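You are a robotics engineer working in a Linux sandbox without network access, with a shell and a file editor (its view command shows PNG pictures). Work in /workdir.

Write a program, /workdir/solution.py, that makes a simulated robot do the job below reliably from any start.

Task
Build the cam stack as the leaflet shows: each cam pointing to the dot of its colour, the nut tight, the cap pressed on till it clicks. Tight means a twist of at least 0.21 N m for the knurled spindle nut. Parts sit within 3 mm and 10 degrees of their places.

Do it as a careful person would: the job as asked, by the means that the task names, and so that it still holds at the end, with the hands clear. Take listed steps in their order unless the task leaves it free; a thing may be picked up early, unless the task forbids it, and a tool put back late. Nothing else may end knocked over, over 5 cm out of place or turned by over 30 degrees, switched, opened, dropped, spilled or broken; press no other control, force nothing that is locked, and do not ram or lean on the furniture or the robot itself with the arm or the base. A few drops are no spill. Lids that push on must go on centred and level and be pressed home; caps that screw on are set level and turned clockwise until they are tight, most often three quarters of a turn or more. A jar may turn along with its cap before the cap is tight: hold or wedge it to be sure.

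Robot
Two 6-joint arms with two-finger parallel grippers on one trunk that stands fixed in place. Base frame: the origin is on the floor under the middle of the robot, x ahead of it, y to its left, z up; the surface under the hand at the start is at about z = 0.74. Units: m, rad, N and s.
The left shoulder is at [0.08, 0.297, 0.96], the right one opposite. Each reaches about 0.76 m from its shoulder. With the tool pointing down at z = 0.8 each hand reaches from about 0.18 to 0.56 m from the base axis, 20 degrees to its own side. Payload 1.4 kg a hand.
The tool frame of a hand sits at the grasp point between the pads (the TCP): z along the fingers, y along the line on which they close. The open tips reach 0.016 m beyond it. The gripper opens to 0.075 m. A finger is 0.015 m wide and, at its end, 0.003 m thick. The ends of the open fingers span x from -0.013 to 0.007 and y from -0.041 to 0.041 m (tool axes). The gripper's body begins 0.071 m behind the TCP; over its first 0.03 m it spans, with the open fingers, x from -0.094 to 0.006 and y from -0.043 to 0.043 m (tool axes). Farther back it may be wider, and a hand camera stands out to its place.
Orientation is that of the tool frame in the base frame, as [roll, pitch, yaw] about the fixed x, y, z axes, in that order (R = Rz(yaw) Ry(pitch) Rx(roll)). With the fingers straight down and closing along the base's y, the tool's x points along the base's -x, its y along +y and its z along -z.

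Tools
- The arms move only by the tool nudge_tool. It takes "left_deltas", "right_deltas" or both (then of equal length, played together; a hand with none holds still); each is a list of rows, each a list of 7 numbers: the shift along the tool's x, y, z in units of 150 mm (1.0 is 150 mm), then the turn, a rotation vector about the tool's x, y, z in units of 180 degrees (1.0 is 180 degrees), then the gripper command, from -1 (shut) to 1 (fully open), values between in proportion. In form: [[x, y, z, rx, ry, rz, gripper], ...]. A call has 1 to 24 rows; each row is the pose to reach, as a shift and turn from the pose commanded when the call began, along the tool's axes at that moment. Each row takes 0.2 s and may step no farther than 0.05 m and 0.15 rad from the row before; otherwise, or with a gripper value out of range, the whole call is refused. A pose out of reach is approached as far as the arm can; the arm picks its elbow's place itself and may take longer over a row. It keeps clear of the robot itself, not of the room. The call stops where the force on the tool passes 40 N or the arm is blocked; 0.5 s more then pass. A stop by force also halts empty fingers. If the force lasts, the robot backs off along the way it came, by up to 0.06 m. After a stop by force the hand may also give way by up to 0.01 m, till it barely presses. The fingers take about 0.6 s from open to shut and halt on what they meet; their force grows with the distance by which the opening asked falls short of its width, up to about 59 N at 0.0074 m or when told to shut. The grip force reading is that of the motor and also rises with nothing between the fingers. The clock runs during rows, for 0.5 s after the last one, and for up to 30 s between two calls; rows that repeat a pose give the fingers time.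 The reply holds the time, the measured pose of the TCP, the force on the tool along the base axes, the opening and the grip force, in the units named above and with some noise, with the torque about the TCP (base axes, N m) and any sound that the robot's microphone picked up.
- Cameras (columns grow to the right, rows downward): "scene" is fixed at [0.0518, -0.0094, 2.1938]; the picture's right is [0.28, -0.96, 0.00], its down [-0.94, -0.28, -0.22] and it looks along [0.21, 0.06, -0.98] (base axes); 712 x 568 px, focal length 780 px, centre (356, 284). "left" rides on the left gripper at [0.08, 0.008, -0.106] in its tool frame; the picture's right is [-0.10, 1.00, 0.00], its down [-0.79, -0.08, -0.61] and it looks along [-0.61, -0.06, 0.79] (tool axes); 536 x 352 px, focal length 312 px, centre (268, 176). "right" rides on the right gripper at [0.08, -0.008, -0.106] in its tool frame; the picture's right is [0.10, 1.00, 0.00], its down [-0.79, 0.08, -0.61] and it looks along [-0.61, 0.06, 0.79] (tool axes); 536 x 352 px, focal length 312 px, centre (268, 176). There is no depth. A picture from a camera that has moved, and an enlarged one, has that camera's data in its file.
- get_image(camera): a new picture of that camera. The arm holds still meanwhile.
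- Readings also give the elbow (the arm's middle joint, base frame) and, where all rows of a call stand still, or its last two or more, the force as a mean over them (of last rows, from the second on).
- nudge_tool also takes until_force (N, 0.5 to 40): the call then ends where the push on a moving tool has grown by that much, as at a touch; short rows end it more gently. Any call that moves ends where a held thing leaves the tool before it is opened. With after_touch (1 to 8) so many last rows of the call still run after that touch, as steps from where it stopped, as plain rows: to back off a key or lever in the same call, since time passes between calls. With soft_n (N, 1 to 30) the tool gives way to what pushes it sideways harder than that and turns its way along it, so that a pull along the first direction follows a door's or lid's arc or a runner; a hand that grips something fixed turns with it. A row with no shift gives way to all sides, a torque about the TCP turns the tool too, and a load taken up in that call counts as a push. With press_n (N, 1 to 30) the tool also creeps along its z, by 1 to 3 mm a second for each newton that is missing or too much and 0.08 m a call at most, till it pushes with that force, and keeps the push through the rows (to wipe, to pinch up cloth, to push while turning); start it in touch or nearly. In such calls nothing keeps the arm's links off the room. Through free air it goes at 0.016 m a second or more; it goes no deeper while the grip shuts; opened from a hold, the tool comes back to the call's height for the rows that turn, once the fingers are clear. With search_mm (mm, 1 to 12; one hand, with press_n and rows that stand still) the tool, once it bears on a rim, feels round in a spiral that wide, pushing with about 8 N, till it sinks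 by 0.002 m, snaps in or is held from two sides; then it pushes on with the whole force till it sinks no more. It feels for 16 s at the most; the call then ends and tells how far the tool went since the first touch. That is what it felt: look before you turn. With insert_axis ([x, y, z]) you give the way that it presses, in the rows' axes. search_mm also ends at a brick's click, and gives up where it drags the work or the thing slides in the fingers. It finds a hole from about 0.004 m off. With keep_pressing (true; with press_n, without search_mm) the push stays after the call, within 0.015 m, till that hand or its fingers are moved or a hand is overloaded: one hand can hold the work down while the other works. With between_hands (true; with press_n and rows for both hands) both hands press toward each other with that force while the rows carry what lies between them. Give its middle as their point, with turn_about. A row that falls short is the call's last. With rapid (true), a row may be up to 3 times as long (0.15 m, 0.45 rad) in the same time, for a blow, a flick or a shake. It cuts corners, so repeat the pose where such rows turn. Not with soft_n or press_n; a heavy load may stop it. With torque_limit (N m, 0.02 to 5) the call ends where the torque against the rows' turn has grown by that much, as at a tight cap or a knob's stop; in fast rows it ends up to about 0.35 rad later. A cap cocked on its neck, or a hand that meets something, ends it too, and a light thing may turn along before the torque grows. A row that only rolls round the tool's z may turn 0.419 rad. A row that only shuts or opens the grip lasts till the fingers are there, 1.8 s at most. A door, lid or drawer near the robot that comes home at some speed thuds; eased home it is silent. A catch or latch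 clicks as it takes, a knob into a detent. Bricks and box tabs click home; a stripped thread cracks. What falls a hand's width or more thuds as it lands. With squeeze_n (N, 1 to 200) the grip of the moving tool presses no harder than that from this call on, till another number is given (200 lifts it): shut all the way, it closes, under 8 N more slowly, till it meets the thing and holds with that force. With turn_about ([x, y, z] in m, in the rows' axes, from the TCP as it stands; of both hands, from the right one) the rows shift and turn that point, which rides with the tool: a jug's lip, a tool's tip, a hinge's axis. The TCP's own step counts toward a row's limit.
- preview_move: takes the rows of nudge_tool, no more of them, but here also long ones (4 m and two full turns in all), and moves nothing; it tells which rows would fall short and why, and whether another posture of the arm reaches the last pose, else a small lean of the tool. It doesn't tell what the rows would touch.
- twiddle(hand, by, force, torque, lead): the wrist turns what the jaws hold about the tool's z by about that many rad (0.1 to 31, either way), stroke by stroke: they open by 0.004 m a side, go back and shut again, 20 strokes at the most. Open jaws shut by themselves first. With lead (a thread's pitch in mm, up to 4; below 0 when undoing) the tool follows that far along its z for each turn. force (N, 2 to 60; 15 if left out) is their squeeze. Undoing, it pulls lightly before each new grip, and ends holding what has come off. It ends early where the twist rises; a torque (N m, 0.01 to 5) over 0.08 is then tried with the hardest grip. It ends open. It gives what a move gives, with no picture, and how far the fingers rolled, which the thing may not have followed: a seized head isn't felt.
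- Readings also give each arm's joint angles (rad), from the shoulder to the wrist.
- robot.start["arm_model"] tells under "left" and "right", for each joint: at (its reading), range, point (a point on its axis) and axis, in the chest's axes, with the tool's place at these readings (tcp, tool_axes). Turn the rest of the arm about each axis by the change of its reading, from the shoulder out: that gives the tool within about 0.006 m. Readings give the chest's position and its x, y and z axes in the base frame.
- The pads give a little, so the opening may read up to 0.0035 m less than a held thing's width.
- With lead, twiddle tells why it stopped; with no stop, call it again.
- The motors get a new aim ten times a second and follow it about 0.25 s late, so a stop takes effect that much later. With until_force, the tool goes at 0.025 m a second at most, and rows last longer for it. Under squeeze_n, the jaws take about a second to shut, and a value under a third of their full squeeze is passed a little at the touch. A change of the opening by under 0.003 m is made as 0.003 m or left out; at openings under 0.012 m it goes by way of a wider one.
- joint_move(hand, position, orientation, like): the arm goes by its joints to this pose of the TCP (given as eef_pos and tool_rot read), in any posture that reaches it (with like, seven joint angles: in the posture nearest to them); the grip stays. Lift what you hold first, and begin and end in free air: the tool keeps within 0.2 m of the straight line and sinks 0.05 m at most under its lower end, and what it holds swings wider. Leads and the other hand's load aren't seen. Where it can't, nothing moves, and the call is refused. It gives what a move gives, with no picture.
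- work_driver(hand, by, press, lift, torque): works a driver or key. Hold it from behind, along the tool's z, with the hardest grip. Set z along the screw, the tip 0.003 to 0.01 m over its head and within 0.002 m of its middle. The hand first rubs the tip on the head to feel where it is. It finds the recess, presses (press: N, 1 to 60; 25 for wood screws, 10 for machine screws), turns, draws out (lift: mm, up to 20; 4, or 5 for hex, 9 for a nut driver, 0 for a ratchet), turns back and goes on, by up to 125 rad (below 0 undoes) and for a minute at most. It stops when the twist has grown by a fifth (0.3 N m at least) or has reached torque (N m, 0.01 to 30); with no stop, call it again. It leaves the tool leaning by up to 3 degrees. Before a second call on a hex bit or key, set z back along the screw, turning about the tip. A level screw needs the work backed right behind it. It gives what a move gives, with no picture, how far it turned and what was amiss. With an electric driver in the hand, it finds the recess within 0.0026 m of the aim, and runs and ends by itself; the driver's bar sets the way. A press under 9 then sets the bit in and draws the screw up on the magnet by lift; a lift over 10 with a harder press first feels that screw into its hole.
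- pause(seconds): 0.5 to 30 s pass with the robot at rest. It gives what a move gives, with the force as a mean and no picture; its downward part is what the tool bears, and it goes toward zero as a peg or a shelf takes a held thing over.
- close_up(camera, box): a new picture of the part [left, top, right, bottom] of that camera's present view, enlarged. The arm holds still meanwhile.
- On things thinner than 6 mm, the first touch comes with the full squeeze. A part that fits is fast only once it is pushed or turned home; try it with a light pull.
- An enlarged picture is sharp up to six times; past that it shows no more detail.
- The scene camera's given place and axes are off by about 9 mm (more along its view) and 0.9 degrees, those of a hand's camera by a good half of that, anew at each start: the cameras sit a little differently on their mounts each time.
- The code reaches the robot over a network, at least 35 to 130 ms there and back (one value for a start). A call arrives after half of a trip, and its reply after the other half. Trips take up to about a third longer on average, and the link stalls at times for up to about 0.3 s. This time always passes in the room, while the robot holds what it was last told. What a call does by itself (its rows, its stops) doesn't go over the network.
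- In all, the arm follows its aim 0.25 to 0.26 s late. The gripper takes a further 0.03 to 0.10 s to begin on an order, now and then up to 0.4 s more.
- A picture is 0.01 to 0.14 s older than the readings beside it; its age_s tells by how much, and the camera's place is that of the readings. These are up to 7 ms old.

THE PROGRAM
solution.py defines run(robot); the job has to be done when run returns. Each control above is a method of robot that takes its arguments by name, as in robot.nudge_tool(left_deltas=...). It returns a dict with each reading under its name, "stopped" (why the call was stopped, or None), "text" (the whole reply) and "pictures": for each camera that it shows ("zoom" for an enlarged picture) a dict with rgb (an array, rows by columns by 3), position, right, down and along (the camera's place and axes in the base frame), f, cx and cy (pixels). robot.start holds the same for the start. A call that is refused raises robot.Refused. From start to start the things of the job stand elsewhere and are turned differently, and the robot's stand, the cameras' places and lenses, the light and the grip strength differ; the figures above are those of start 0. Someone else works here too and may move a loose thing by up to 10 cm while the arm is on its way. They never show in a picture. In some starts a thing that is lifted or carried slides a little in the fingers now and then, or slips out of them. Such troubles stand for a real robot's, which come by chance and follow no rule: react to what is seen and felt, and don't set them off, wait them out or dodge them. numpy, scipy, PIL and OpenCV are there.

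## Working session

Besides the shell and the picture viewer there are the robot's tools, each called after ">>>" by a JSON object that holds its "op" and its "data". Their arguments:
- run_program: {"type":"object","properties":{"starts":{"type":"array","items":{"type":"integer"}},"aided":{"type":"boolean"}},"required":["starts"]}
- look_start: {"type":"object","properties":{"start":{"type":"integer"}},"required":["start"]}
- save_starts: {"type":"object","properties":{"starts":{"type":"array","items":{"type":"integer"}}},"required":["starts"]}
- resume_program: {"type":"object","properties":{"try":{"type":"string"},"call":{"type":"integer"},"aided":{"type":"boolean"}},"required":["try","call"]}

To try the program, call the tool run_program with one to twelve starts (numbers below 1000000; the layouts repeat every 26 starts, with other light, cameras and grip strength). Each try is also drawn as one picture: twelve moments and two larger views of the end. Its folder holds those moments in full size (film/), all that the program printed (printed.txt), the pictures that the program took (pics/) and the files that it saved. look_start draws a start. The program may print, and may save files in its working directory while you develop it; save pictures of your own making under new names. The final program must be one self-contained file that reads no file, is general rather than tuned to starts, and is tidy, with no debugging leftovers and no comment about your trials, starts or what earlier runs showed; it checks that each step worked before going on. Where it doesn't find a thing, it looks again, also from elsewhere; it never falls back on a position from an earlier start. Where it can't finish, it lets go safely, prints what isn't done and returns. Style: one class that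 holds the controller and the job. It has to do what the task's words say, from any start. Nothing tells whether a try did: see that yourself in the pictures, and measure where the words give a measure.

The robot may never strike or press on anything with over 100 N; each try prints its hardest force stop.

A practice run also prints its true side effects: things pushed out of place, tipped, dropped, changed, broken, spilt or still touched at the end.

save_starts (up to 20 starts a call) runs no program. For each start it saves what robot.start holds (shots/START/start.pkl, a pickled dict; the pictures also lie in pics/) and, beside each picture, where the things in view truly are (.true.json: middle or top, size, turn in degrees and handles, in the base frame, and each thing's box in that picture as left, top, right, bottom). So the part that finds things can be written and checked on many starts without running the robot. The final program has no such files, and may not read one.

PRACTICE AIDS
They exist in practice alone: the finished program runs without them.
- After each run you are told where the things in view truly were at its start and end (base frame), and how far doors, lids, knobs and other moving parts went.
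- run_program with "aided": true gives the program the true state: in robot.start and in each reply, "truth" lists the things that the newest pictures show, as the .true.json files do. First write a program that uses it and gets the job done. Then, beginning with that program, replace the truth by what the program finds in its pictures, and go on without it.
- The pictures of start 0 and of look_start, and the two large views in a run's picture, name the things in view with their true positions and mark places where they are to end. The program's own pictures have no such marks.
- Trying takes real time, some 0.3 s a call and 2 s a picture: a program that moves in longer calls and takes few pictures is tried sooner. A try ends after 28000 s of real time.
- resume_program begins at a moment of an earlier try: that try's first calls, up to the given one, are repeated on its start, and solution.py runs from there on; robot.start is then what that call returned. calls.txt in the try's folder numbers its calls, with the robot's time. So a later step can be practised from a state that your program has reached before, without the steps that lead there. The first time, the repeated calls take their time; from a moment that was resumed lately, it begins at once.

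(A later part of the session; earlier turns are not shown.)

>>> {"op": "run_program", "data": {"starts": [87,113,101,93,102,89,103,78,85,96,100,88], "aided": false}}

```text
start 87: the program ran to its end; ended at 1137 s after 628 calls; force stops 0; side effects: none; picture: runs/043_start87/film.png
truly, at the start (base frame, m): spindle stand middle [0.431, -0.058, 0.826], turned -92.0 degrees; red cam middle [0.46, 0.212, 0.762], turned -52.0 degrees; brass spacer ring middle [0.385, -0.258, 0.762], turned -170.0 degrees; white cam middle [0.283, 0.05, 0.744], turned -79.0 degrees; brass spacer ring middle [0.321, -0.359, 0.762], turned -50.0 degrees; green cam middle [0.27, 0.299, 0.744], turned 166.0 degrees; brass spacer ring middle [0.241, -0.345, 0.752], turned 107.0 degrees; yellow cam middle [0.462, 0.116, 0.762], turned 19.0 degrees; brass spacer ring middle [0.557, -0.267, 0.744], turned -100.0 degrees; blue cam middle [0.461, 0.32, 0.762], turned 140.0 degrees; brass spacer ring middle [0.293, -0.511, 0.744], turned -1.0 degrees; orange cam middle [0.346, 0.171, 0.762], turned 143.0 degrees; bronze bearing sleeve middle [0.275, -0.416, 0.765], turned 114.0 degrees; knurled spindle nut middle [0.396, -0.355, 0.765], turned -85.0 degrees; black spindle cap middle [0.362, -0.433, 0.769], turned 14.0 degrees; black parts board middle [0.354, -0.328, 0.749], turned -85.0 degrees
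truly, at the end (base frame, m): spindle stand middle [0.36, -0.003, 0.826], turned -94.0 degrees; red cam middle [0.354, -0.005, 0.768], turned -153.0 degrees; brass spacer ring middle [0.36, -0.003, 0.777], turned -70.0 degrees; white cam middle [0.365, -0.006, 0.786], turned -34.0 degrees; brass spacer ring middle [0.36, -0.002, 0.813], turned 93.0 degrees; green cam middle [0.36, 0.004, 0.804], turned 86.0 degrees; brass spacer ring middle [0.36, -0.003, 0.849], turned 171.0 degrees; yellow cam middle [0.359, -0.009, 0.822], turned -94.0 degrees; brass spacer ring middle [0.36, -0.002, 0.795], turned 24.0 degrees; blue cam middle [0.354, 0.001, 0.84], turned 143.0 degrees; orange cam middle [0.366, 0.0, 0.858], turned 21.0 degrees; bronze bearing sleeve middle [0.36, -0.003, 0.885], turned -88.0 degrees; knurled spindle nut middle [0.36, -0.003, 0.87], turned -132.0 degrees; black spindle cap middle [0.36, -0.003, 0.907], turned 126.0 degrees; black parts board middle [0.354, -0.328, 0.749], turned -85.0 degrees; black parts board middle [0.41, 0.2, 0.749], turned -90.0 degrees
The cam stack is built.
stacked 14 real 1633

start 113: the program ran to its end; ended at 1175 s after 652 calls; force stops 0; side effects: none; picture: runs/043_start113/film.png
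truly, at the start (base frame, m): spindle stand middle [0.431, -0.058, 0.826], turned -92.0 degrees; red cam middle [0.46, 0.212, 0.762], turned -52.0 degrees; brass spacer ring middle [0.385, -0.258, 0.762], turned -170.0 degrees; white cam middle [0.283, 0.05, 0.744], turned -79.0 degrees; brass spacer ring middle [0.321, -0.359, 0.762], turned -50.0 degrees; green cam middle [0.27, 0.299, 0.744], turned 166.0 degrees; brass spacer ring middle [0.241, -0.345, 0.752], turned 107.0 degrees; yellow cam middle [0.462, 0.116, 0.762], turned 19.0 degrees; brass spacer ring middle [0.557, -0.267, 0.744], turned -100.0 degrees; blue cam middle [0.461, 0.32, 0.762], turned 140.0 degrees; brass spacer ring middle [0.293, -0.511, 0.744], turned -1.0 degrees; orange cam middle [0.346, 0.171, 0.762], turned 143.0 degrees; bronze bearing sleeve middle [0.275, -0.416, 0.765], turned 114.0 degrees; knurled spindle nut middle [0.396, -0.355, 0.765], turned -85.0 degrees; black spindle cap middle [0.362, -0.433, 0.769], turned 14.0 degrees; black parts board middle [0.354, -0.328, 0.749], turned -85.0 degrees
truly, at the end (base frame, m): spindle stand middle [0.364, -0.004, 0.826], turned -102.0 degrees; red cam middle [0.358, -0.006, 0.768], turned -161.0 degrees; brass spacer ring middle [0.364, -0.005, 0.777], turned -80.0 degrees; white cam middle [0.369, -0.009, 0.786], turned -42.0 degrees; brass spacer ring middle [0.364, -0.004, 0.813], turned -95.0 degrees; green cam middle [0.365, 0.002, 0.804], turned 78.0 degrees; yellow cam middle [0.363, -0.011, 0.822], turned -101.0 degrees; brass spacer ring middle [0.364, -0.004, 0.795], turned -76.0 degrees; blue cam middle [0.359, 0.0, 0.84], turned 137.0 degrees; brass spacer ring middle [0.364, -0.005, 0.849], turned 131.0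 degrees; orange cam middle [0.37, -0.003, 0.858], turned 15.0 degrees; bronze bearing sleeve middle [0.364, -0.005, 0.885], turned 82.0 degrees; knurled spindle nut middle [0.364, -0.004, 0.87], turned -68.0 degrees; black spindle cap middle [0.364, -0.004, 0.907], turned 113.0 degrees; black parts board middle [0.354, -0.328, 0.749], turned -85.0 degrees; black parts board middle [0.41, 0.2, 0.749], turned -90.0 degrees
The cam stack is built.
stacked 14 real 1650

start 101: the program ran to its end; ended at 1288 s after 696 calls; force stops 0; side effects: none; picture: runs/043_start101/film.png
truly, at the start (base frame, m): spindle stand middle [0.595, 0.042, 0.826], turned 79.0 degrees; red cam middle [0.55, 0.295, 0.762], turned 32.0 degrees; brass spacer ring middle [0.463, -0.065, 0.762], turned -9.0 degrees; white cam middle [0.427, 0.096, 0.744], turned 157.0 degrees; brass spacer ring middle [0.402, -0.246, 0.762], turned -104.0 degrees; green cam middle [0.465, 0.381, 0.762], turned 49.0 degrees; brass spacer ring middle [0.438, -0.197, 0.762], turned 179.0 degrees; yellow cam middle [0.56, 0.154, 0.762], turned -134.0 degrees; brass spacer ring middle [0.694, -0.082, 0.744], turned -14.0 degrees; blue cam middle [0.388, 0.38, 0.756], turned 144.0 degrees; brass spacer ring middle [0.494, -0.379, 0.744], turned 152.0 degrees; orange cam middle [0.423, 0.252, 0.762], turned 85.0 degrees; bronze bearing sleeve middle [0.453, -0.147, 0.765], turned 135.0 degrees; knurled spindle nut middle [0.538, -0.234, 0.765], turned -100.0 degrees; black spindle cap middle [0.499, -0.322, 0.769], turned -101.0 degrees; black parts board middle [0.507, 0.26, 0.749], turned -83.0 degrees
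truly, at the end (base frame, m): spindle stand middle [0.403, 0.022, 0.826], turned 83.0 degrees; red cam middle [0.409, 0.025, 0.768], turned 24.0 degrees; brass spacer ring middle [0.403, 0.022, 0.777], turned -45.0 degrees; white cam middle [0.398, 0.026, 0.786], turned 144.0 degrees; brass spacer ring middle [0.403, 0.022, 0.813], turned -104.0 degrees; green cam middle [0.402, 0.016, 0.804], turned -97.0 degrees; brass spacer ring middle [0.403, 0.022, 0.795], turned -149.0 degrees; yellow cam middle [0.404, 0.029, 0.822], turned 82.0 degrees; brass spacer ring middle [0.403, 0.022, 0.849], turned -72.0 degrees; blue cam middle [0.408, 0.018, 0.84], turned -40.0 degrees; brass spacer ring middle [0.403, 0.022, 0.831], turned -178.0 degrees; orange cam middle [0.397, 0.02, 0.858], turned -162.0 degrees; bronze bearing sleeve middle [0.403, 0.022, 0.885], turned 68.0 degrees; knurled spindle nut middle [0.403, 0.022, 0.87], turned -89.0 degrees; black spindle cap middle [0.403, 0.022, 0.907], turned -60.0 degrees; black parts board middle [0.507, 0.26, 0.749], turned -83.0 degrees
The cam stack is built.
stacked 14 real 1763

start 93: the program ran to its end; ended at 1271 s after 679 calls; force stops 0; side effects: none; picture: runs/043_start93/film.png
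truly, at the start (base frame, m): spindle stand middle [0.469, 0.067, 0.826], turned 122.0 degrees; red cam middle [0.463, 0.434, 0.762], turned 68.0 degrees; brass spacer ring middle [0.367, -0.034, 0.752], turned -179.0 degrees; white cam middle [0.382, 0.372, 0.762], turned -95.0 degrees; brass spacer ring middle [0.463, -0.149, 0.762], turned -25.0 degrees; green cam middle [0.315, 0.413, 0.762], turned -70.0 degrees; brass spacer ring middle [0.408, -0.264, 0.762], turned -68.0 degrees; yellow cam middle [0.464, 0.344, 0.762], turned 17.0 degrees; brass spacer ring middle [0.552, -0.04, 0.744], turned 81.0 degrees; blue cam middle [0.466, 0.582, 0.744], turned -131.0 degrees; brass spacer ring middle [0.361, -0.353, 0.744], turned -43.0 degrees; bronze bearing sleeve middle [0.428, -0.33, 0.747], turned -1.0 degrees; knurled spindle nut middle [0.461, -0.2, 0.765], turned -89.0 degrees; black spindle cap middle [0.355, -0.191, 0.769], turned 87.0 degrees; black parts board middle [0.414, 0.43, 0.749], turned -92.0 degrees; duster middle [0.571, -0.434, 0.757], its own corners [[0.635, -0.503, 0.741], [0.671, -0.427, 0.749], [0.481, -0.388, 0.741], [0.51, -0.526, 0.741]], 27% lying open
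truly, at the end (base frame, m): spindle stand middle [0.374, 0.052, 0.826], turned 117.0 degrees; red cam middle [0.378, 0.058, 0.768], turned 57.0 degrees; white cam middle [0.367, 0.053, 0.786], turned 177.0 degrees; green cam middle [0.377, 0.046, 0.804], turned -63.0 degrees; yellow cam middle [0.371, 0.058, 0.822], turned 116.0 degrees; blue cam middle [0.38, 0.052, 0.84], turned -6.0 degrees; orange cam middle [0.37, 0.047, 0.858], turned -128.0 degrees; bronze bearing sleeve middle [0.374, 0.052, 0.885], turned 110.0 degrees; knurled spindle nut middle [0.374, 0.052, 0.87], turned -80.0 degrees; black spindle cap middle [0.374, 0.052, 0.907], turned 116.0 degrees; black parts board middle [0.414, 0.43, 0.749], turned -92.0 degrees; black parts board middle [0.421, -0.169, 0.749], turned -89.0 degrees; duster middle [0.571, -0.434, 0.757], its own corners [[0.635, -0.503, 0.741], [0.671, -0.427, 0.749], [0.481, -0.388, 0.741], [0.51, -0.526, 0.741]], 27% lying open
The cam stack is built.
stacked 14 real 1759

start 102: the program ran to its end; ended at 1295 s after 728 calls; force stops 0; side effects: none; picture: runs/043_start102/film.png
truly, at the start (base frame, m): spindle stand middle [0.481, 0.033, 0.826], turned -8.0 degrees; red cam middle [0.558, 0.306, 0.762], turned 69.0 degrees; brass spacer ring middle [0.403, -0.213, 0.744], turned -11.0 degrees; white cam middle [0.449, 0.15, 0.744], turned -11.0 degrees; brass spacer ring middle [0.388, -0.323, 0.744], turned 121.0 degrees; green cam middle [0.373, 0.213, 0.744], turned 170.0 degrees; brass spacer ring middle [0.488, -0.397, 0.752], turned -2.0 degrees; yellow cam middle [0.562, 0.216, 0.762], turned 19.0 degrees; brass spacer ring middle [0.615, -0.157, 0.762], turned 172.0 degrees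; blue cam middle [0.558, 0.441, 0.756], turned 129.0 degrees; brass spacer ring middle [0.575, -0.407, 0.752], turned 13.0 degrees; orange cam middle [0.435, 0.385, 0.762], turned 6.0 degrees; bronze bearing sleeve middle [0.421, -0.376, 0.765], turned 47.0 degrees; knurled spindle nut middle [0.555, -0.293, 0.765], turned -92.0 degrees; black spindle cap middle [0.471, -0.448, 0.751], turned 35.0 degrees; black parts board middle [0.516, -0.26, 0.749], turned -92.0 degrees
truly, at the end (base frame, m): spindle stand middle [0.351, 0.004, 0.826], turned -19.0 degrees; red cam middle [0.353, -0.003, 0.768], turned -79.0 degrees; white cam middle [0.356, 0.008, 0.786], turned 42.0 degrees; green cam middle [0.345, 0.006, 0.804], turned 161.0 degrees; brass spacer ring middle [0.351, 0.004, 0.831], turned 60.0 degrees; yellow cam middle [0.357, 0.001, 0.822], turned -21.0 degrees; blue cam middle [0.346, -0.001, 0.84], turned -141.0 degrees; orange cam middle [0.35, 0.01, 0.858], turned 98.0 degrees; bronze bearing sleeve middle [0.351, 0.004, 0.885], turned 124.0 degrees; knurled spindle nut middle [0.351, 0.004, 0.87], turned -57.0 degrees; black spindle cap middle [0.351, 0.004, 0.907], turned 102.0 degrees; black parts board middle [0.516, -0.26, 0.749], turned -92.0 degrees; black parts board middle [0.51, 0.299, 0.749], turned -90.0 degrees
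The cam stack is built.
stacked 14 real 1711

start 89: the program ran to its end; ended at 1384 s after 774 calls; force stops 0; side effects: none; picture: runs/043_start89/film.png
truly, at the start (base frame, m): spindle stand middle [0.599, -0.031, 0.826], turned -20.0 degrees; red cam middle [0.619, 0.414, 0.762], turned -166.0 degrees; brass spacer ring middle [0.506, -0.185, 0.762], turned -94.0 degrees; white cam middle [0.423, 0.147, 0.744], turned 83.0 degrees; brass spacer ring middle [0.409, -0.386, 0.752], turned -100.0 degrees; green cam middle [0.572, 0.304, 0.762], turned -162.0 degrees; brass spacer ring middle [0.513, -0.421, 0.752], turned 175.0 degrees; yellow cam middle [0.645, 0.294, 0.762], turned -64.0 degrees; brass spacer ring middle [0.67, -0.166, 0.744], turned 92.0 degrees; blue cam middle [0.617, 0.482, 0.755], turned 0.0 degrees; brass spacer ring middle [0.471, -0.242, 0.762], turned 139.0 degrees; orange cam middle [0.487, 0.243, 0.744], turned -68.0 degrees; bronze bearing sleeve middle [0.449, -0.433, 0.747], turned -2.0 degrees; knurled spindle nut middle [0.572, -0.32, 0.765], turned -98.0 degrees; black spindle cap middle [0.465, -0.302, 0.769], turned 151.0 degrees; black parts board middle [0.537, -0.283, 0.749], turned -98.0 degrees
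truly, at the end (base frame, m): spindle stand middle [0.401, 0.015, 0.826], turned -42.0 degrees; white cam middle [0.408, 0.016, 0.786], turned 17.0 degrees; green cam middle [0.397, 0.019, 0.804], turned 137.0 degrees; yellow cam middle [0.406, 0.01, 0.822], turned -44.0 degrees; blue cam middle [0.395, 0.013, 0.84], turned -166.0 degrees; orange cam middle [0.403, 0.021, 0.858], turned 72.0 degrees; bronze bearing sleeve middle [0.401, 0.015, 0.885], turned 68.0 degrees; knurled spindle nut middle [0.401, 0.015, 0.87], turned -108.0 degrees; black spindle cap middle [0.401, 0.015, 0.907], turned -170.0 degrees; black parts board middle [0.537, -0.283, 0.749], turned -98.0 degrees; black parts board middle [0.595, 0.331, 0.749], turned -78.0 degrees
The cam stack is built.
stacked 14 real 1810

start 103: the program ran to its end; ended at 1177 s after 650 calls; force stops 0; side effects: none; picture: runs/043_start103/film.png
truly, at the start (base frame, m): spindle stand middle [0.509, -0.023, 0.826], turned 19.0 degrees; red cam middle [0.551, 0.265, 0.762], turned 67.0 degrees; brass spacer ring middle [0.409, -0.218, 0.762], turned 102.0 degrees; white cam middle [0.372, 0.281, 0.744], turned 25.0 degrees; brass spacer ring middle [0.326, -0.391, 0.744], turned -168.0 degrees; green cam middle [0.415, 0.203, 0.762], turned 158.0 degrees; brass spacer ring middle [0.375, -0.257, 0.762], turned -169.0 degrees; yellow cam middle [0.551, 0.175, 0.762], turned 16.0 degrees; brass spacer ring middle [0.529, -0.163, 0.752], turned -7.0 degrees; blue cam middle [0.558, 0.349, 0.762], turned 41.0 degrees; brass spacer ring middle [0.529, -0.474, 0.744], turned -32.0 degrees; orange cam middle [0.446, 0.11, 0.744], turned 8.0 degrees; bronze bearing sleeve middle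 [0.36, -0.336, 0.765], turned 124.0 degrees; knurled spindle nut middle [0.493, -0.329, 0.765], turned -100.0 degrees; black spindle cap middle [0.444, -0.38, 0.769], turned 71.0 degrees; black parts board middle [0.459, -0.292, 0.749], turned -100.0 degrees
truly, at the end (base frame, m): spindle stand middle [0.375, -0.008, 0.826], turned 14.0 degrees; red cam middle [0.379, -0.012, 0.768], turned -45.0 degrees; white cam middle [0.376, -0.001, 0.786], turned 74.0 degrees; green cam middle [0.368, -0.009, 0.804], turned -166.0 degrees; yellow cam middle [0.381, -0.006, 0.822], turned 15.0 degrees; blue cam middle [0.373, -0.014, 0.84], turned -109.0 degrees; orange cam middle [0.371, -0.003, 0.858], turned 129.0 degrees; bronze bearing sleeve middle [0.375, -0.008, 0.885], turned 112.0 degrees; knurled spindle nut middle [0.375, -0.008, 0.87], turned -57.0 degrees; black spindle cap middle [0.375, -0.008, 0.907], turned 72.0 degrees; black parts board middle [0.459, -0.291, 0.749], turned -100.0 degrees; black parts board middle [0.503, 0.261, 0.749], turned -93.0 degrees
The cam stack is built.
stacked 14 real 1612

start 78: the program ran to its end; ended at 1553 s after 798 calls; force stops 0; side effects: none; picture: runs/043_start78/film.png
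truly, at the start (base frame, m): spindle stand middle [0.532, 0.128, 0.826], turned -39.0 degrees; red cam middle [0.519, 0.431, 0.762], turned -90.0 degrees; brass spacer ring middle [0.368, -0.114, 0.762], turned 31.0 degrees; white cam middle [0.343, 0.338, 0.744], turned 44.0 degrees; brass spacer ring middle [0.426, -0.152, 0.762], turned 98.0 degrees; green cam middle [0.368, 0.223, 0.744], turned 9.0 degrees; brass spacer ring middle [0.334, -0.204, 0.762], turned 134.0 degrees; yellow cam middle [0.53, 0.257, 0.755], turned -175.0 degrees; brass spacer ring middle [0.467, -0.022, 0.744], turned -74.0 degrees; blue cam middle [0.487, 0.541, 0.755], turned -110.0 degrees; brass spacer ring middle [0.334, -0.314, 0.744], turned -176.0 degrees; orange cam middle [0.323, 0.446, 0.744], turned 97.0 degrees; bronze bearing sleeve middle [0.489, -0.248, 0.765], turned 55.0 degrees; knurled spindle nut middle [0.467, -0.206, 0.765], turned -92.0 degrees; black spindle cap middle [0.39, -0.32, 0.751], turned 126.0 degrees; black parts board middle [0.47, 0.392, 0.749], turned -85.0 degrees
truly, at the end (base frame, m): spindle stand middle [0.366, 0.044, 0.826], turned -48.0 degrees; red cam middle [0.365, 0.038, 0.768], turned -105.0 degrees; white cam middle [0.373, 0.046, 0.786], turned 12.0 degrees; green cam middle [0.362, 0.049, 0.804], turned 132.0 degrees; yellow cam middle [0.371, 0.039, 0.822], turned -47.0 degrees; blue cam middle [0.36, 0.043, 0.84], turned -169.0 degrees; orange cam middle [0.369, 0.05, 0.858], turned 69.0 degrees; bronze bearing sleeve middle [0.366, 0.044, 0.885], turned -169.0 degrees; knurled spindle nut middle [0.366, 0.044, 0.87], turned -84.0 degrees; black spindle cap middle [0.366, 0.044, 0.907], turned -103.0 degrees; black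 parts board middle [0.47, 0.392, 0.749], turned -85.0 degrees; black parts board middle [0.428, -0.174, 0.749], turned -92.0 degrees; duster middle [0.621, -0.434, 0.757], its own corners [[0.685, -0.503, 0.741], [0.721, -0.427, 0.749], [0.531, -0.388, 0.741], [0.56, -0.526, 0.741]], 27% lying open
Setback: the yellow could not be picked up.
Setback: the yellow could not be picked up.
Setback: the yellow could not be picked up.
The cam stack is built.
stacked 14 real 1979

start 85: the program ran to its end; ended at 1119 s after 619 calls; force stops 0; side effects: none; picture: runs/043_start85/film.png
truly, at the start (base frame, m): spindle stand middle [0.553, 0.081, 0.826], turned 25.0 degrees; red cam middle [0.556, 0.312, 0.762], turned 71.0 degrees; brass spacer ring middle [0.503, -0.161, 0.762], turned -70.0 degrees; white cam middle [0.374, 0.361, 0.744], turned 79.0 degrees; brass spacer ring middle [0.545, -0.184, 0.762], turned -180.0 degrees; green cam middle [0.452, 0.28, 0.762], turned -175.0 degrees; brass spacer ring middle [0.523, -0.406, 0.744], turned 35.0 degrees; yellow cam middle [0.563, 0.223, 0.762], turned 20.0 degrees; brass spacer ring middle [0.622, -0.076, 0.744], turned 104.0 degrees; blue cam middle [0.557, 0.433, 0.762], turned 114.0 degrees; brass spacer ring middle [0.506, -0.329, 0.762], turned -76.0 degrees; orange cam middle [0.461, 0.215, 0.762], turned 106.0 degrees; bronze bearing sleeve middle [0.386, -0.306, 0.747], turned 160.0 degrees; knurled spindle nut middle [0.55, -0.251, 0.765], turned -90.0 degrees; black spindle cap middle [0.449, -0.376, 0.751], turned -124.0 degrees; black parts board middle [0.508, 0.305, 0.749], turned -88.0 degrees
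truly, at the end (base frame, m): spindle stand middle [0.375, 0.004, 0.826], turned 14.0 degrees; red cam middle [0.379, -0.001, 0.768], turned -48.0 degrees; white cam middle [0.377, 0.011, 0.786], turned 74.0 degrees; brass spacer ring middle [0.374, 0.004, 0.795], turned -88.0 degrees; green cam middle [0.368, 0.003, 0.804], turned -166.0 degrees; brass spacer ring middle [0.375, 0.004, 0.849], turned 103.0 degrees; yellow cam middle [0.381, 0.006, 0.822], turned 13.0 degrees; brass spacer ring middle [0.375, 0.004, 0.813], turned 128.0 degrees; blue cam middle [0.373, -0.002, 0.84], turned -109.0 degrees; brass spacer ring middle [0.375, 0.004, 0.831], turned -40.0 degrees; orange cam middle [0.371, 0.009, 0.858], turned 129.0 degrees; bronze bearing sleeve middle [0.375, 0.004, 0.885], turned -132.0 degrees; knurled spindle nut middle [0.375, 0.004, 0.87], turned -57.0 degrees; black spindle cap middle [0.375, 0.004, 0.907], turned -72.0 degrees; black parts board middle [0.508, 0.305, 0.749], turned -88.0 degrees; black parts board middle [0.51, -0.22, 0.749], turned -90.0 degrees
The cam stack is built.
stacked 14 real 1475

start 96: the program ran to its end; ended at 1367 s after 788 calls; force stops 0; side effects: none; picture: runs/043_start96/film.png
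truly, at the start (base frame, m): spindle stand middle [0.547, -0.017, 0.826], turned 84.0 degrees; red cam middle [0.603, 0.319, 0.762], turned 73.0 degrees; brass spacer ring middle [0.484, -0.141, 0.762], turned -84.0 degrees; white cam middle [0.469, 0.183, 0.762], turned 53.0 degrees; brass spacer ring middle [0.481, -0.412, 0.752], turned -153.0 degrees; green cam middle [0.454, 0.433, 0.762], turned -173.0 degrees; brass spacer ring middle [0.557, -0.316, 0.762], turned -89.0 degrees; yellow cam middle [0.612, 0.229, 0.762], turned 22.0 degrees; brass spacer ring middle [0.54, -0.156, 0.762], turned -177.0 degrees; blue cam middle [0.601, 0.403, 0.762], turned 47.0 degrees; brass spacer ring middle [0.429, -0.285, 0.744], turned -152.0 degrees; orange cam middle [0.522, 0.274, 0.762], turned 37.0 degrees; bronze bearing sleeve middle [0.45, -0.231, 0.765], turned 144.0 degrees; knurled spindle nut middle [0.597, -0.281, 0.765], turned -81.0 degrees; black spindle cap middle [0.415, -0.369, 0.751], turned 112.0 degrees; black parts board middle [0.555, 0.31, 0.749], turned -87.0 degrees
truly, at the end (base frame, m): spindle stand middle [0.401, 0.024, 0.826], turned 63.0 degrees; red cam middle [0.407, 0.025, 0.768], turned 2.0 degrees; white cam middle [0.397, 0.03, 0.786], turned 123.0 degrees; green cam middle [0.398, 0.019, 0.804], turned -117.0 degrees; yellow cam middle [0.404, 0.03, 0.822], turned 61.0 degrees; blue cam middle [0.404, 0.019, 0.84], turned -61.0 degrees; orange cam middle [0.394, 0.025, 0.858], turned 178.0 degrees; bronze bearing sleeve middle [0.401, 0.025, 0.885], turned 106.0 degrees; knurled spindle nut middle [0.401, 0.024, 0.87], turned 180.0 degrees; black spindle cap middle [0.401, 0.024, 0.907], turned -93.0 degrees; black parts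 board middle [0.555, 0.31, 0.749], turned -87.0 degrees; black parts board middle [0.552, -0.257, 0.749], turned -81.0 degrees
The cam stack is built.
stacked 14 real 1796

start 100: the program ran to its end; ended at 1242 s after 689 calls; force stops 0; side effects: none; picture: runs/043_start100/film.png
truly, at the start (base frame, m): spindle stand middle [0.533, -0.017, 0.826], turned 73.0 degrees; red cam middle [0.542, 0.356, 0.762], turned 170.0 degrees; brass spacer ring middle [0.463, -0.125, 0.752], turned -2.0 degrees; white cam middle [0.363, 0.374, 0.744], turned 34.0 degrees; brass spacer ring middle [0.382, -0.246, 0.744], turned -47.0 degrees; green cam middle [0.37, 0.262, 0.754], turned -164.0 degrees; brass spacer ring middle [0.514, -0.409, 0.752], turned 2.0 degrees; yellow cam middle [0.531, 0.21, 0.762], turned 139.0 degrees; brass spacer ring middle [0.59, -0.193, 0.762], turned 79.0 degrees; blue cam middle [0.552, 0.419, 0.762], turned 39.0 degrees; brass spacer ring middle [0.527, -0.234, 0.762], turned -8.0 degrees; orange cam middle [0.504, 0.298, 0.762], turned 8.0 degrees; bronze bearing sleeve middle [0.565, -0.359, 0.765], turned -78.0 degrees; knurled spindle nut middle [0.55, -0.301, 0.765], turned -90.0 degrees; black spindle cap middle [0.418, -0.438, 0.755], turned -3.0 degrees; black parts board middle [0.494, 0.333, 0.749], turned -95.0 degrees
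truly, at the end (base frame, m): spindle stand middle [0.352, -0.005, 0.826], turned 71.0 degrees; red cam middle [0.359, -0.004, 0.768], turned 11.0 degrees; brass spacer ring middle [0.352, -0.005, 0.777], turned 148.0 degrees; white cam middle [0.348, 0.0, 0.786], turned 131.0 degrees; brass spacer ring middle [0.352, -0.005, 0.795], turned 2.0 degrees; green cam middle [0.35, -0.011, 0.804], turned -109.0 degrees; brass spacer ring middle [0.352, -0.005, 0.849], turned -10.0 degrees; yellow cam middle [0.355, 0.001, 0.822], turned 69.0 degrees; brass spacer ring middle [0.352, -0.005, 0.831], turned 114.0 degrees; blue cam middle [0.356, -0.01, 0.84], turned -53.0 degrees; brass spacer ring middle [0.353, -0.005, 0.813], turned 82.0 degrees; orange cam middle [0.346, -0.006, 0.858], turned -174.0 degrees; bronze bearing sleeve middle [0.352, -0.005, 0.885], turned -42.0 degrees; knurled spindle nut middle [0.352, -0.005, 0.87], turned -106.0 degrees; black spindle cap middle [0.352, -0.005, 0.907], turned 29.0 degrees; black parts board middle [0.494, 0.333, 0.749], turned -95.0 degrees
The cam stack is built.
stacked 14 real 1686

start 88: the program ran to its end; ended at 1426 s after 714 calls; force stops 0; side effects: none; picture: runs/043_start88/film.png
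truly, at the start (base frame, m): spindle stand middle [0.548, -0.084, 0.826], turned -68.0 degrees; red cam middle [0.558, 0.256, 0.762], turned 70.0 degrees; brass spacer ring middle [0.508, -0.268, 0.762], turned -1.0 degrees; white cam middle [0.413, 0.112, 0.755], turned -170.0 degrees; brass spacer ring middle [0.495, -0.482, 0.752], turned -171.0 degrees; green cam middle [0.485, 0.202, 0.762], turned -149.0 degrees; brass spacer ring middle [0.493, -0.406, 0.762], turned 84.0 degrees; yellow cam middle [0.562, 0.166, 0.762], turned 19.0 degrees; brass spacer ring middle [0.581, -0.267, 0.762], turned 170.0 degrees; blue cam middle [0.561, 0.34, 0.762], turned 44.0 degrees; brass spacer ring middle [0.423, -0.336, 0.762], turned -3.0 degrees; orange cam middle [0.387, 0.276, 0.744], turned -94.0 degrees; bronze bearing sleeve middle [0.369, -0.347, 0.747], turned 9.0 degrees; knurled spindle nut middle [0.544, -0.372, 0.765], turned -93.0 degrees; black spindle cap middle [0.426, -0.425, 0.769], turned 59.0 degrees; black parts board middle [0.51, 0.25, 0.749], turned -90.0 degrees
truly, at the end (base frame, m): spindle stand middle [0.373, -0.006, 0.826], turned -72.0 degrees; red cam middle [0.369, -0.01, 0.768], turned -131.0 degrees; brass spacer ring middle [0.373, -0.006, 0.777], turned 101.0 degrees; white cam middle [0.379, -0.007, 0.786], turned -12.0 degrees; brass spacer ring middle [0.373, -0.006, 0.849], turned -100.0 degrees; green cam middle [0.37, 0.0, 0.804], turned 108.0 degrees; brass spacer ring middle [0.373, -0.006, 0.831], turned 87.0 degrees; yellow cam middle [0.374, -0.012, 0.822], turned -74.0 degrees; brass spacer ring middle [0.373, -0.006, 0.795], turned -149.0 degrees; blue cam middle [0.366, -0.004, 0.84], turned 165.0 degrees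; brass spacer ring middle [0.372, -0.006, 0.813], turned 96.0 degrees; orange cam middle [0.377, -0.001, 0.858], turned 43.0 degrees; bronze bearing sleeve middle [0.373, -0.005, 0.885], turned 70.0 degrees; knurled spindle nut middle [0.373, -0.006, 0.87], turned -147.0 degrees; black spindle cap middle [0.373, -0.006, 0.907], turned 110.0 degrees; black parts board middle [0.505, -0.339, 0.749], turned -93.0 degrees
Setback: the white could not be picked up.
Setback: the white could not be picked up.
The cam stack is built.
stacked 14 real 1952
```

```bash
cd /workdir/dev && ls && cat rep.sh && cat build.sh && ./rep.sh 043 150 9
```

```text
a4.py
base0.py
build.sh
c1.py
c2.py
c3.py
c4.py
c5.py
colours.pkl
consts.py
dbg.py
e1.py
e2.py
e3.py
e4.py
e5.py
ed.py
end.py
f1.py
f2.py
f3.py
f4.py
fingers.pkl
g.py
head.py
init.py
job.py
k1.py
k2.py
k3.py
k4.py
k5.py
k6.py
k7.py
kin0.py
lib.py
lint.py
m1.py
mc.py
mk.sh
mont.py
o1.py
o10.py
o11.py
o12.py
o13.py
o14.py
o15.py
o16.py
o17.py
o18.py
o19.py
o2.py
o20.py
o3.py
o4.py
o5.py
o6.py
o7.py
o8.py
o9.py
off.py
p1.py
p2.py
p3.py
p4.py
p5.py
partobs.pkl
q1.py
q2.py
q3.py
reg.py
rep.sh
rp.py
s1.py
s2.py
s3.py
s4.py
shapes.py
shapes_dev.py
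st1.py
standfits.pkl
standfits2.pkl
t0.py
t1.py
tidy.py
top.py
v1.py
v2.py
v3.py
vis.py
#!/bin/bash
# usage: rep.sh NNN  -> short report of a batch
for d in /workdir/runs/$1_start*; do echo "== ${d##*_} $(grep -c lined $d/log.txt) lined, $(grep -c ' stage' $d/log.txt) staged, $(grep -c ' tow ' $d/log.txt) tows, $(grep -c identify $d/log.txt) ident; $(grep TIGHT $d/log.txt | cut -c6- | tr '\n' ' ')"
grep -E "SETBACK|STOPPED|REACH|TEXT|ASTRAY|picked False|NUDGE|LEEWAY|BLOCKED|PUT BACK|HUNT|SURVEY|track FAILED|[0-9] not on|neg ON" $d/log.txt | grep -v "heard: snap" | sed -e 's/RuntimeError//; s/ < advance < advance//' | cut -c1-${2:-150} | head -${3:-12}; done
#!/bin/bash
# usage: build.sh [tail]  -> ../solution.py
cd /workdir/dev
{ cat head.py consts.py init.py m1.py; echo; cat v1.py | sed -n '1,/# -* pictures/p' | head -n -1; cat shapes.py; echo; sed -n '/# -* pictures/,$p' v1.py; echo; cat v2.py; echo; cat v3.py g.py; [ -f job.py ] && cat job.py; } > lib.py
python3 tidy.py
if [ -n "$1" ]; then cat lib.py dbg.py $1 > ../solution.py; else cat lib.py end.py > ../solution.py; fi
python3 -c "compile(open('/workdir/solution.py').read(),'s','exec')"
== start100 27 lined, 4 staged, 1 tows, 20 ident; TIGHTENED 0.38 idle 0.11 left lean 3 
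  67   BLOCKED [5.3 -0.9 14.1|0.3 -1.2 -0.3]
  68  picked False width 47.9 
== start101 29 lined, 1 staged, 3 tows, 23 ident; TIGHTENED 0.40 idle 0.11 left lean 3 
  50    track FAILED
 145  NUDGE cam left cost 0.4 tilt -0 [424.4  91.4 744.9] [-36.4   8.6   0. ]
 157  NUDGE cam left cost 0.4 tilt -0 [405.1  96.8 744.6] [-33.1  15.2   0. ]
 180   BLOCKED [-0.7 -1.6 17.3|-0.3 0.1 -0.2]
 181  picked False width 47.6 
 343  picked False width 36.0 
 345  pick ring right LEEWAY 4 cost 6.0 tilt 46 span 24 elbow 0.72 [690.5 -77.1 745. ]
 348  picked False width 36.0 
 350  pick ring right LEEWAY 2 cost 7.2 tilt 45 span 24 elbow 0.62 [692.5 -81.1 744.8]
== start102 26 lined, 5 staged, 1 tows, 26 ident; TIGHTENED 0.32 idle 0.11 right lean 3 
 128  NUDGE cam left cost 0.5 tilt -0 [460.3 131.3 744.7] [-16.3 -35.3   0. ]
 354  NUDGE cam left cost 1.8 tilt 30 [593.8 415.7 759.2] [-13.8  36.3   0. ]
== start103 26 lined, 2 staged, 1 tows, 20 ident; TIGHTENED 0.33 idle 0.09 right lean 3 
 400  picked False width 48.3 
== start113 26 lined, 1 staged, 1 tows, 21 ident; TIGHTENED 0.36 idle 0.09 right lean 3 
 195 HUNT green
 243  picked False width 35.5 
 314  pick ring right LEEWAY 2 cost 6.3 tilt 7 span 9 elbow 2.70 [ 245.8 -345.3  752.2]
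== start78 29 lined, 2 staged, 1 tows, 49 ident; TIGHTENED 0.35 idle 0.10 left lean 3 
 287  picked False width 47.5 
 298  picked False width 47.5 
 304  NUDGE cam left cost 0.2 tilt -0 [332.2 182.5 745.2] [ 35.8 -10.5   0. ]
 322  picked False width 47.5 
 323 SETBACK ('the yellow could not be picked up') fetch
 355  picked False width 47.5 
 362 SETBACK ('the yellow could not be picked up') fetch
 399 SETBACK ('the yellow could not be picked up') fetch
== start85 26 lined, 0 staged, 1 tows, 15 ident; TIGHTENED 0.32 idle 0.10 left lean 3 
 239   BLOCKED [7.5 4.1 15.2|0.7 -1.8 0.1]
 240  picked False width 35.7 
== start87 25 lined, 1 staged, 1 tows, 21 ident; TIGHTENED 0.32 idle 0.09 right lean 3 
 182 HUNT green
  REACH 217 right hand out of reach, approached as far as the arm can: row 16 (row 16: the arm would meet the robot's body; short by 0.007 m and 0.017
 281  pick ring right LEEWAY 2 cost 5.7 tilt 17 span 9 elbow 2.79 [ 243.3 -344.2  752.1]
 284  picked False width 20.6 
 290  pick ring right LEEWAY 2 cost 6.6 tilt 3 span 9 elbow 2.63 [ 241.6 -344.2  752. ]
== start88 25 lined, 2 staged, 1 tows, 43 ident; TIGHTENED 0.33 idle 0.11 left lean 3 
 147 SETBACK ('the white could not be picked up') fetch
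 176 SETBACK ('the white could not be picked up') fetch
 480  NUDGE cam left cost 0.4 tilt -0 [372.4 291.6 744.6] [-36.4 -11.6   0. ]
== start89 27 lined, 3 staged, 2 tows, 25 ident; TIGHTENED 0.38 idle 0.12 left lean 3 
  61    track FAILED
 379 HUNT blue
 388 SURVEY
 521  NUDGE cam left cost 0.4 tilt -0 [483.1 245.7 744.6] [-35.1 -13.7   0. ]
 741  picked False width 42.0 
== start93 26 lined, 2 staged, 1 tows, 23 ident; TIGHTENED 0.32 idle 0.10 left lean 0 
  98   BLOCKED [6.3 2.4 13.4|0.5 -1.4 0.1]
  99  picked False width 36.0 
 444  NUDGE cam left cost 0.4 tilt -0 [278.7 311.3 745. ] [-38.7   4.7   0. ]
== start96 29 lined, 3 staged, 1 tows, 26 ident; TIGHTENED 0.37 idle 0.11 left lean 6 
 680 PUT BACK
 680  picked False width 42.5 
 696 PUT BACK
 696  picked False width 42.1 
 701  NUDGE cap right cost 0.2 tilt -0 [ 430.3 -369.4  751.3] [-18.3 -30.6   0. ]
```

```bash
cd /workdir/runs; awk '$1>=265 && $1<=425' 043_start78/log.txt | cut -c1-190 | head -120
```

```text
 265    refit cam 0.68 [1.1 1.8 -2.9|-1.3 -1.1 -0.7]
 265    learn left table 0.68/1.00 [0.0 0.0 -3.0|0.0 0.0 0.0] 
 267   eased [-1.4 0.1 -1.4|-0.1 0.4 -0.1]
 269   centred [0.0 -0.6 -0.5|0.3 -0.0 -0.6]
 270   shut 8.3 pad [511.6 255.7 769.2] F [-0.4, -0.7, -0.4]
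 270   gripped [ 2.3  0.7 22.4]
 271  picked True width 8.1 [ 2.3  0.  22.4]
 271  stage
 279   identify cam 0.63 ring 0.26 sleeve 0.29 nut 0.35 cap 0.00 [-0.9  0.5  0.4] tilt 1
 279    learn left table 0.63/1.00 [0.0 0.0 -1.5|0.0 0.0 0.0] 
 283   identify cam 0.74 ring 0.29 sleeve 0.25 nut 0.14 cap 0.00 [5.2 1.9 2. ] tilt 6
 283    learn right table 0.76/1.00 [0.0 0.0 1.2|0.0 0.0 0.0] 
 284  pick cam right  cost 5.6 tilt -18 span 36 elbow 0.71 [337.5 183.3 746.3]
 286    refit cam 0.63 [-0.4 -0.4 1.2|-2.7 1.7 0.5]
 286    learn right table 0.63/1.00 [0.0 0.0 0.6|0.0 0.0 0.0] 
 287  picked False width 47.5 
 288   identify cam 0.75 ring 0.26 sleeve 0.21 nut 0.16 cap 0.00 [-1.7  2.1 -1.8] tilt 4
 288    learn right table 0.76/1.00 [0.0 0.0 3.9|0.0 0.0 0.0] 
 291   identify cam 0.73 ring 0.22 sleeve 0.21 nut 0.40 cap 0.00 [ 6.1  3.1 -1.3] tilt 1
 291    learn right table 0.80/1.00 [0.0 0.0 2.4|0.0 0.0 0.0] 
 294   identify cam 0.75 ring 0.30 sleeve 0.21 nut 0.19 cap 0.00 [-3.6  0.1  2.2] tilt 6
 294    learn right table 0.78/1.00 [0.0 0.0 1.1|0.0 0.0 0.0] 
 295  pick cam right  cost 2.4 tilt -10 span 36 elbow 0.63 [334.9 184.9 746.3]
 297    refit cam 0.81 [2.2 -1.5 0.8|-1.5 -5.4 -0.1]
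 297    learn right table 0.81/1.00 [0.0 0.0 2.6|0.0 0.0 0.0] 
 298  picked False width 47.5 
 299   identify cam 0.60 ring 0.28 sleeve 0.20 nut 0.23 cap 0.00 [-1.4  2.2  4.3] tilt 11
 299    learn right table 0.71/1.00 [0.0 0.0 -2.8|0.0 0.0 0.0] 
 303   identify cam 0.80 ring 0.20 sleeve 0.26 nut 0.28 cap 0.00 [-3.2 -2.5 -3.8] tilt 1
 303    learn left table 0.81/1.00 [0.0 0.0 -1.8|0.0 0.0 0.0] 
 304  NUDGE cam left cost 0.2 tilt -0 [332.2 182.5 745.2] [ 35.8 -10.5   0. ]
 306    refit cam 0.86 [0.6 1.1 -0.8|-0.5 1.0 0.1]
 306    learn left table 0.86/0.97 [0.0 0.0 -0.2|0.0 0.0 0.0] 
 307   shut 0.0 pad [331.9 184.5 770.7] F [-0.6, -0.9, 2.2]
 310   eased [0.8 -0.4 4.9|-0.0 -0.1 0.0]
 314   identify cam 0.77 ring 0.26 sleeve 0.26 nut 0.19 cap 0.00 [-19.7   6.7   0.2] tilt 1
 314    learn left table 0.79/1.00 [0.0 0.0 0.2|0.0 0.0 0.0] 
 318   identify cam 0.77 ring 0.31 sleeve 0.22 nut 0.15 cap 0.00 [3.9 0.8 1.1] tilt 4
 318    learn right table 0.78/1.00 [0.0 0.0 1.6|0.0 0.0 0.0] 
 319  pick cam right  cost 2.6 tilt -12 span 36 elbow 0.59 [352.7 180.3 745.6]
 321    refit cam 0.82 [1.0 -0.5 0.9|-1.0 -3.4 0.0]
 321    learn right table 0.82/1.00 [0.0 0.0 2.0|0.0 0.0 0.0] 
 322  picked False width 47.5 
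 323   identify cam 0.66 ring 0.29 sleeve 0.20 nut 0.21 cap 0.00 [-1.7  1.7  1.9] tilt 5
 323    learn right table 0.67/1.00 [0.0 0.0 -0.0|0.0 0.0 0.0] 
 323 SETBACK RuntimeError('the yellow could not be picked up') fetch < advance < advance
 330    learn right stand 0.75/1.00 [0.3 -0.8 -0.7|-0.1 0.2 -0.2] 
 333   identify cam 0.67 ring 0.31 sleeve 0.21 nut 0.20 cap 0.00 [-0.1  0.7  1.4] tilt 8
 333    learn right table 0.72/1.00 [0.0 0.0 -1.6|0.0 0.0 0.0] 
 336   identify cam 0.70 ring 0.25 sleeve 0.31 nut 0.40 cap 0.00 [ 3.5  0.1 -3.3] tilt 0
 336    learn right table 0.76/1.00 [0.0 0.0 0.6|0.0 0.0 0.0] 
 339   identify cam 0.76 ring 0.30 sleeve 0.17 nut 0.18 cap 0.00 [-3.2  0.6  1.8] tilt 5
 339    learn right table 0.76/1.00 [0.0 0.0 0.5|0.0 0.0 0.0] 
 342   identify cam 0.74 ring 0.27 sleeve 0.28 nut 0.36 cap 0.00 [ 5.6 -0.8 -1.8] tilt 0
 342    learn right table 0.80/1.00 [0.0 0.0 1.1|0.0 0.0 0.0] 
 345   identify cam 0.75 ring 0.32 sleeve 0.19 nut 0.19 cap 0.00 [-4.2  1.   2.2] tilt 6
 345    learn right table 0.77/1.00 [0.0 0.0 -0.1|0.0 0.0 0.0] 
 348   identify cam 0.75 ring 0.22 sleeve 0.25 nut 0.35 cap 0.00 [ 5.2 -0.5 -2.3] tilt 0
 348    learn right table 0.81/1.00 [0.0 0.0 1.4|0.0 0.0 0.0] 
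 351   identify cam 0.75 ring 0.34 sleeve 0.17 nut 0.18 cap 0.00 [-3.9  0.9  2.9] tilt 7
 351    learn right table 0.78/1.00 [0.0 0.0 -0.3|0.0 0.0 0.0] 
 352  pick cam right  cost 2.6 tilt -9 span 36 elbow 0.58 [350.9 182.2 746.7]
 354    refit cam 0.84 [2.7 -2.0 -0.1|-2.2 -6.5 0.1]
 354    learn right table 0.84/1.00 [0.0 0.0 2.0|0.0 0.0 0.0] 
 355  picked False width 47.5 
 356   identify cam 0.58 ring 0.29 sleeve 0.21 nut 0.22 cap 0.00 [-1.4  1.8  4.8] tilt 12
 356    learn right table 0.73/1.00 [0.0 0.0 -3.5|0.0 0.0 0.0] 
 359   identify cam 0.67 ring 0.29 sleeve 0.26 nut 0.36 cap 0.00 [ 6.1  1.5 -4.7] tilt 1
 359    learn right table 0.73/1.00 [0.0 0.0 1.8|0.0 0.0 0.0] 
 362   identify cam 0.78 ring 0.32 sleeve 0.19 nut 0.19 cap 0.00 [-4.5 -0.4  1.9] tilt 5
 362    learn right table 0.79/1.00 [0.0 0.0 0.0|0.0 0.0 0.0] 
 362 SETBACK RuntimeError('the yellow could not be picked up') fetch < advance < advance
 368    learn right stand 0.76/1.00 [-0.0 -0.9 -0.6|-0.1 0.2 -0.2] 
 371   identify cam 0.72 ring 0.25 sleeve 0.26 nut 0.24 cap 0.00 [-3.5 -3.7 -1.6] tilt 1
 371    learn left table 0.73/1.00 [0.0 0.0 -2.4|0.0 0.0 0.0] 
 375   identify cam 0.77 ring 0.30 sleeve 0.24 nut 0.14 cap 0.01 [5.3 2.7 0.6] tilt 3
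 375    learn right table 0.78/1.00 [0.0 0.0 1.7|0.0 0.0 0.0] 
 378   identify cam 0.74 ring 0.26 sleeve 0.18 nut 0.35 cap 0.00 [ 4.8  4.3 -1.1] tilt 1
 378    learn right table 0.81/1.00 [0.0 0.0 2.1|0.0 0.0 0.0] 
 381   identify cam 0.76 ring 0.26 sleeve 0.19 nut 0.14 cap 0.00 [-4.4 -0.5  2.8] tilt 7
 381    learn right table 0.78/1.00 [0.0 0.0 -1.2|0.0 0.0 0.0] 
 384   identify cam 0.64 ring 0.23 sleeve 0.23 nut 0.36 cap 0.00 [ 7.   1.4 -2.7] tilt 1
 384    learn right table 0.71/1.00 [0.0 0.0 2.2|0.0 0.0 0.0] 
 387   identify cam 0.76 ring 0.34 sleeve 0.20 nut 0.19 cap 0.00 [-4.4 -0.   2.4] tilt 6
 387    learn right table 0.78/1.00 [0.0 0.0 -0.7|0.0 0.0 0.0] 
 390   identify cam 0.74 ring 0.25 sleeve 0.21 nut 0.36 cap 0.00 [ 2.8  0.1 -2.4] tilt 0
 390    learn right table 0.80/1.00 [0.0 0.0 0.3|0.0 0.0 0.0] 
 393   identify cam 0.77 ring 0.31 sleeve 0.17 nut 0.19 cap 0.00 [-2.8  0.3  2. ] tilt 5
 393    learn right table 0.78/1.00 [0.0 0.0 -0.0|0.0 0.0 0.0] 
 396   identify cam 0.77 ring 0.19 sleeve 0.29 nut 0.34 cap 0.00 [ 4.2 -0.7 -2. ] tilt 0
 396    learn right table 0.84/1.00 [0.0 0.0 0.7|0.0 0.0 0.0] 
 399   identify cam 0.75 ring 0.34 sleeve 0.17 nut 0.18 cap 0.00 [-3.5  0.8  2.6] tilt 6
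 399    learn right table 0.78/1.00 [0.0 0.0 -0.7|0.0 0.0 0.0] 
 399 SETBACK RuntimeError('the yellow could not be picked up') fetch < advance < advance
 405    learn right stand 0.76/1.00 [-0.0 -0.9 -0.5|-0.1 0.2 -0.1] 
 408   identify cam 0.71 ring 0.32 sleeve 0.21 nut 0.24 cap 0.00 [ 0.1 -0.4 -2. ] tilt 2
 408    learn right table 0.72/1.00 [0.0 0.0 1.9|0.0 0.0 0.0] 
 409  pick cam right  cost 2.7 tilt -14 span 36 elbow 0.59 [351.  181.6 745. ]
 411    refit cam 0.80 [2.5 -1.7 0.9|0.1 -1.6 -0.3]
 411    learn right table 0.80/1.00 [0.0 0.0 1.4|0.0 0.0 0.0] 
 415   eased [0.3 1.2 0.7|0.3 -0.3 -0.3]
 415   centred [0.3 1.2 0.7|0.3 -0.3 -0.3]
 416   shut 34.7 pad [357.2 181.5 749.3] F [-2.7, -9.8, 3.3]
 416   gripped [-4.   2.4 14.3]
 418    refit cam 0.80 [-2.4 0.1 0.5|0.4 -0.4 -1.1]
 418  picked True width 34.7 [-6.2  0.2 13.2]
 418  place yellow right slant -15 [-6.2  0.2 13.2]
 421    refit cam 0.78 [0.0 -0.0 -0.0|-0.4 -0.4 -0.1]
 421    learn right stand 0.61/0.53 [1.7 2.3 -1.0|0.4 -0.0 0.2] 
 422   lined 2 [0.3 -0.0 1.7|0.2 -0.6 0.1]
 423   slid to 167.5 [-0.6 1.3 0.3|0.3 -0.3 0.1] F 2.7
 424   slid to 131.0 [0.7 0.1 0.9|0.4 -0.3 -0.1] F 3.0
 425    refit cam 0.71 [-0.0 -0.2 -0.2|0.0 0.2 0.2]
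 425    learn right stand 0.57/0.50 [-0.1 -0.5 -0.9|-0.5 0.3 0.4] 
```

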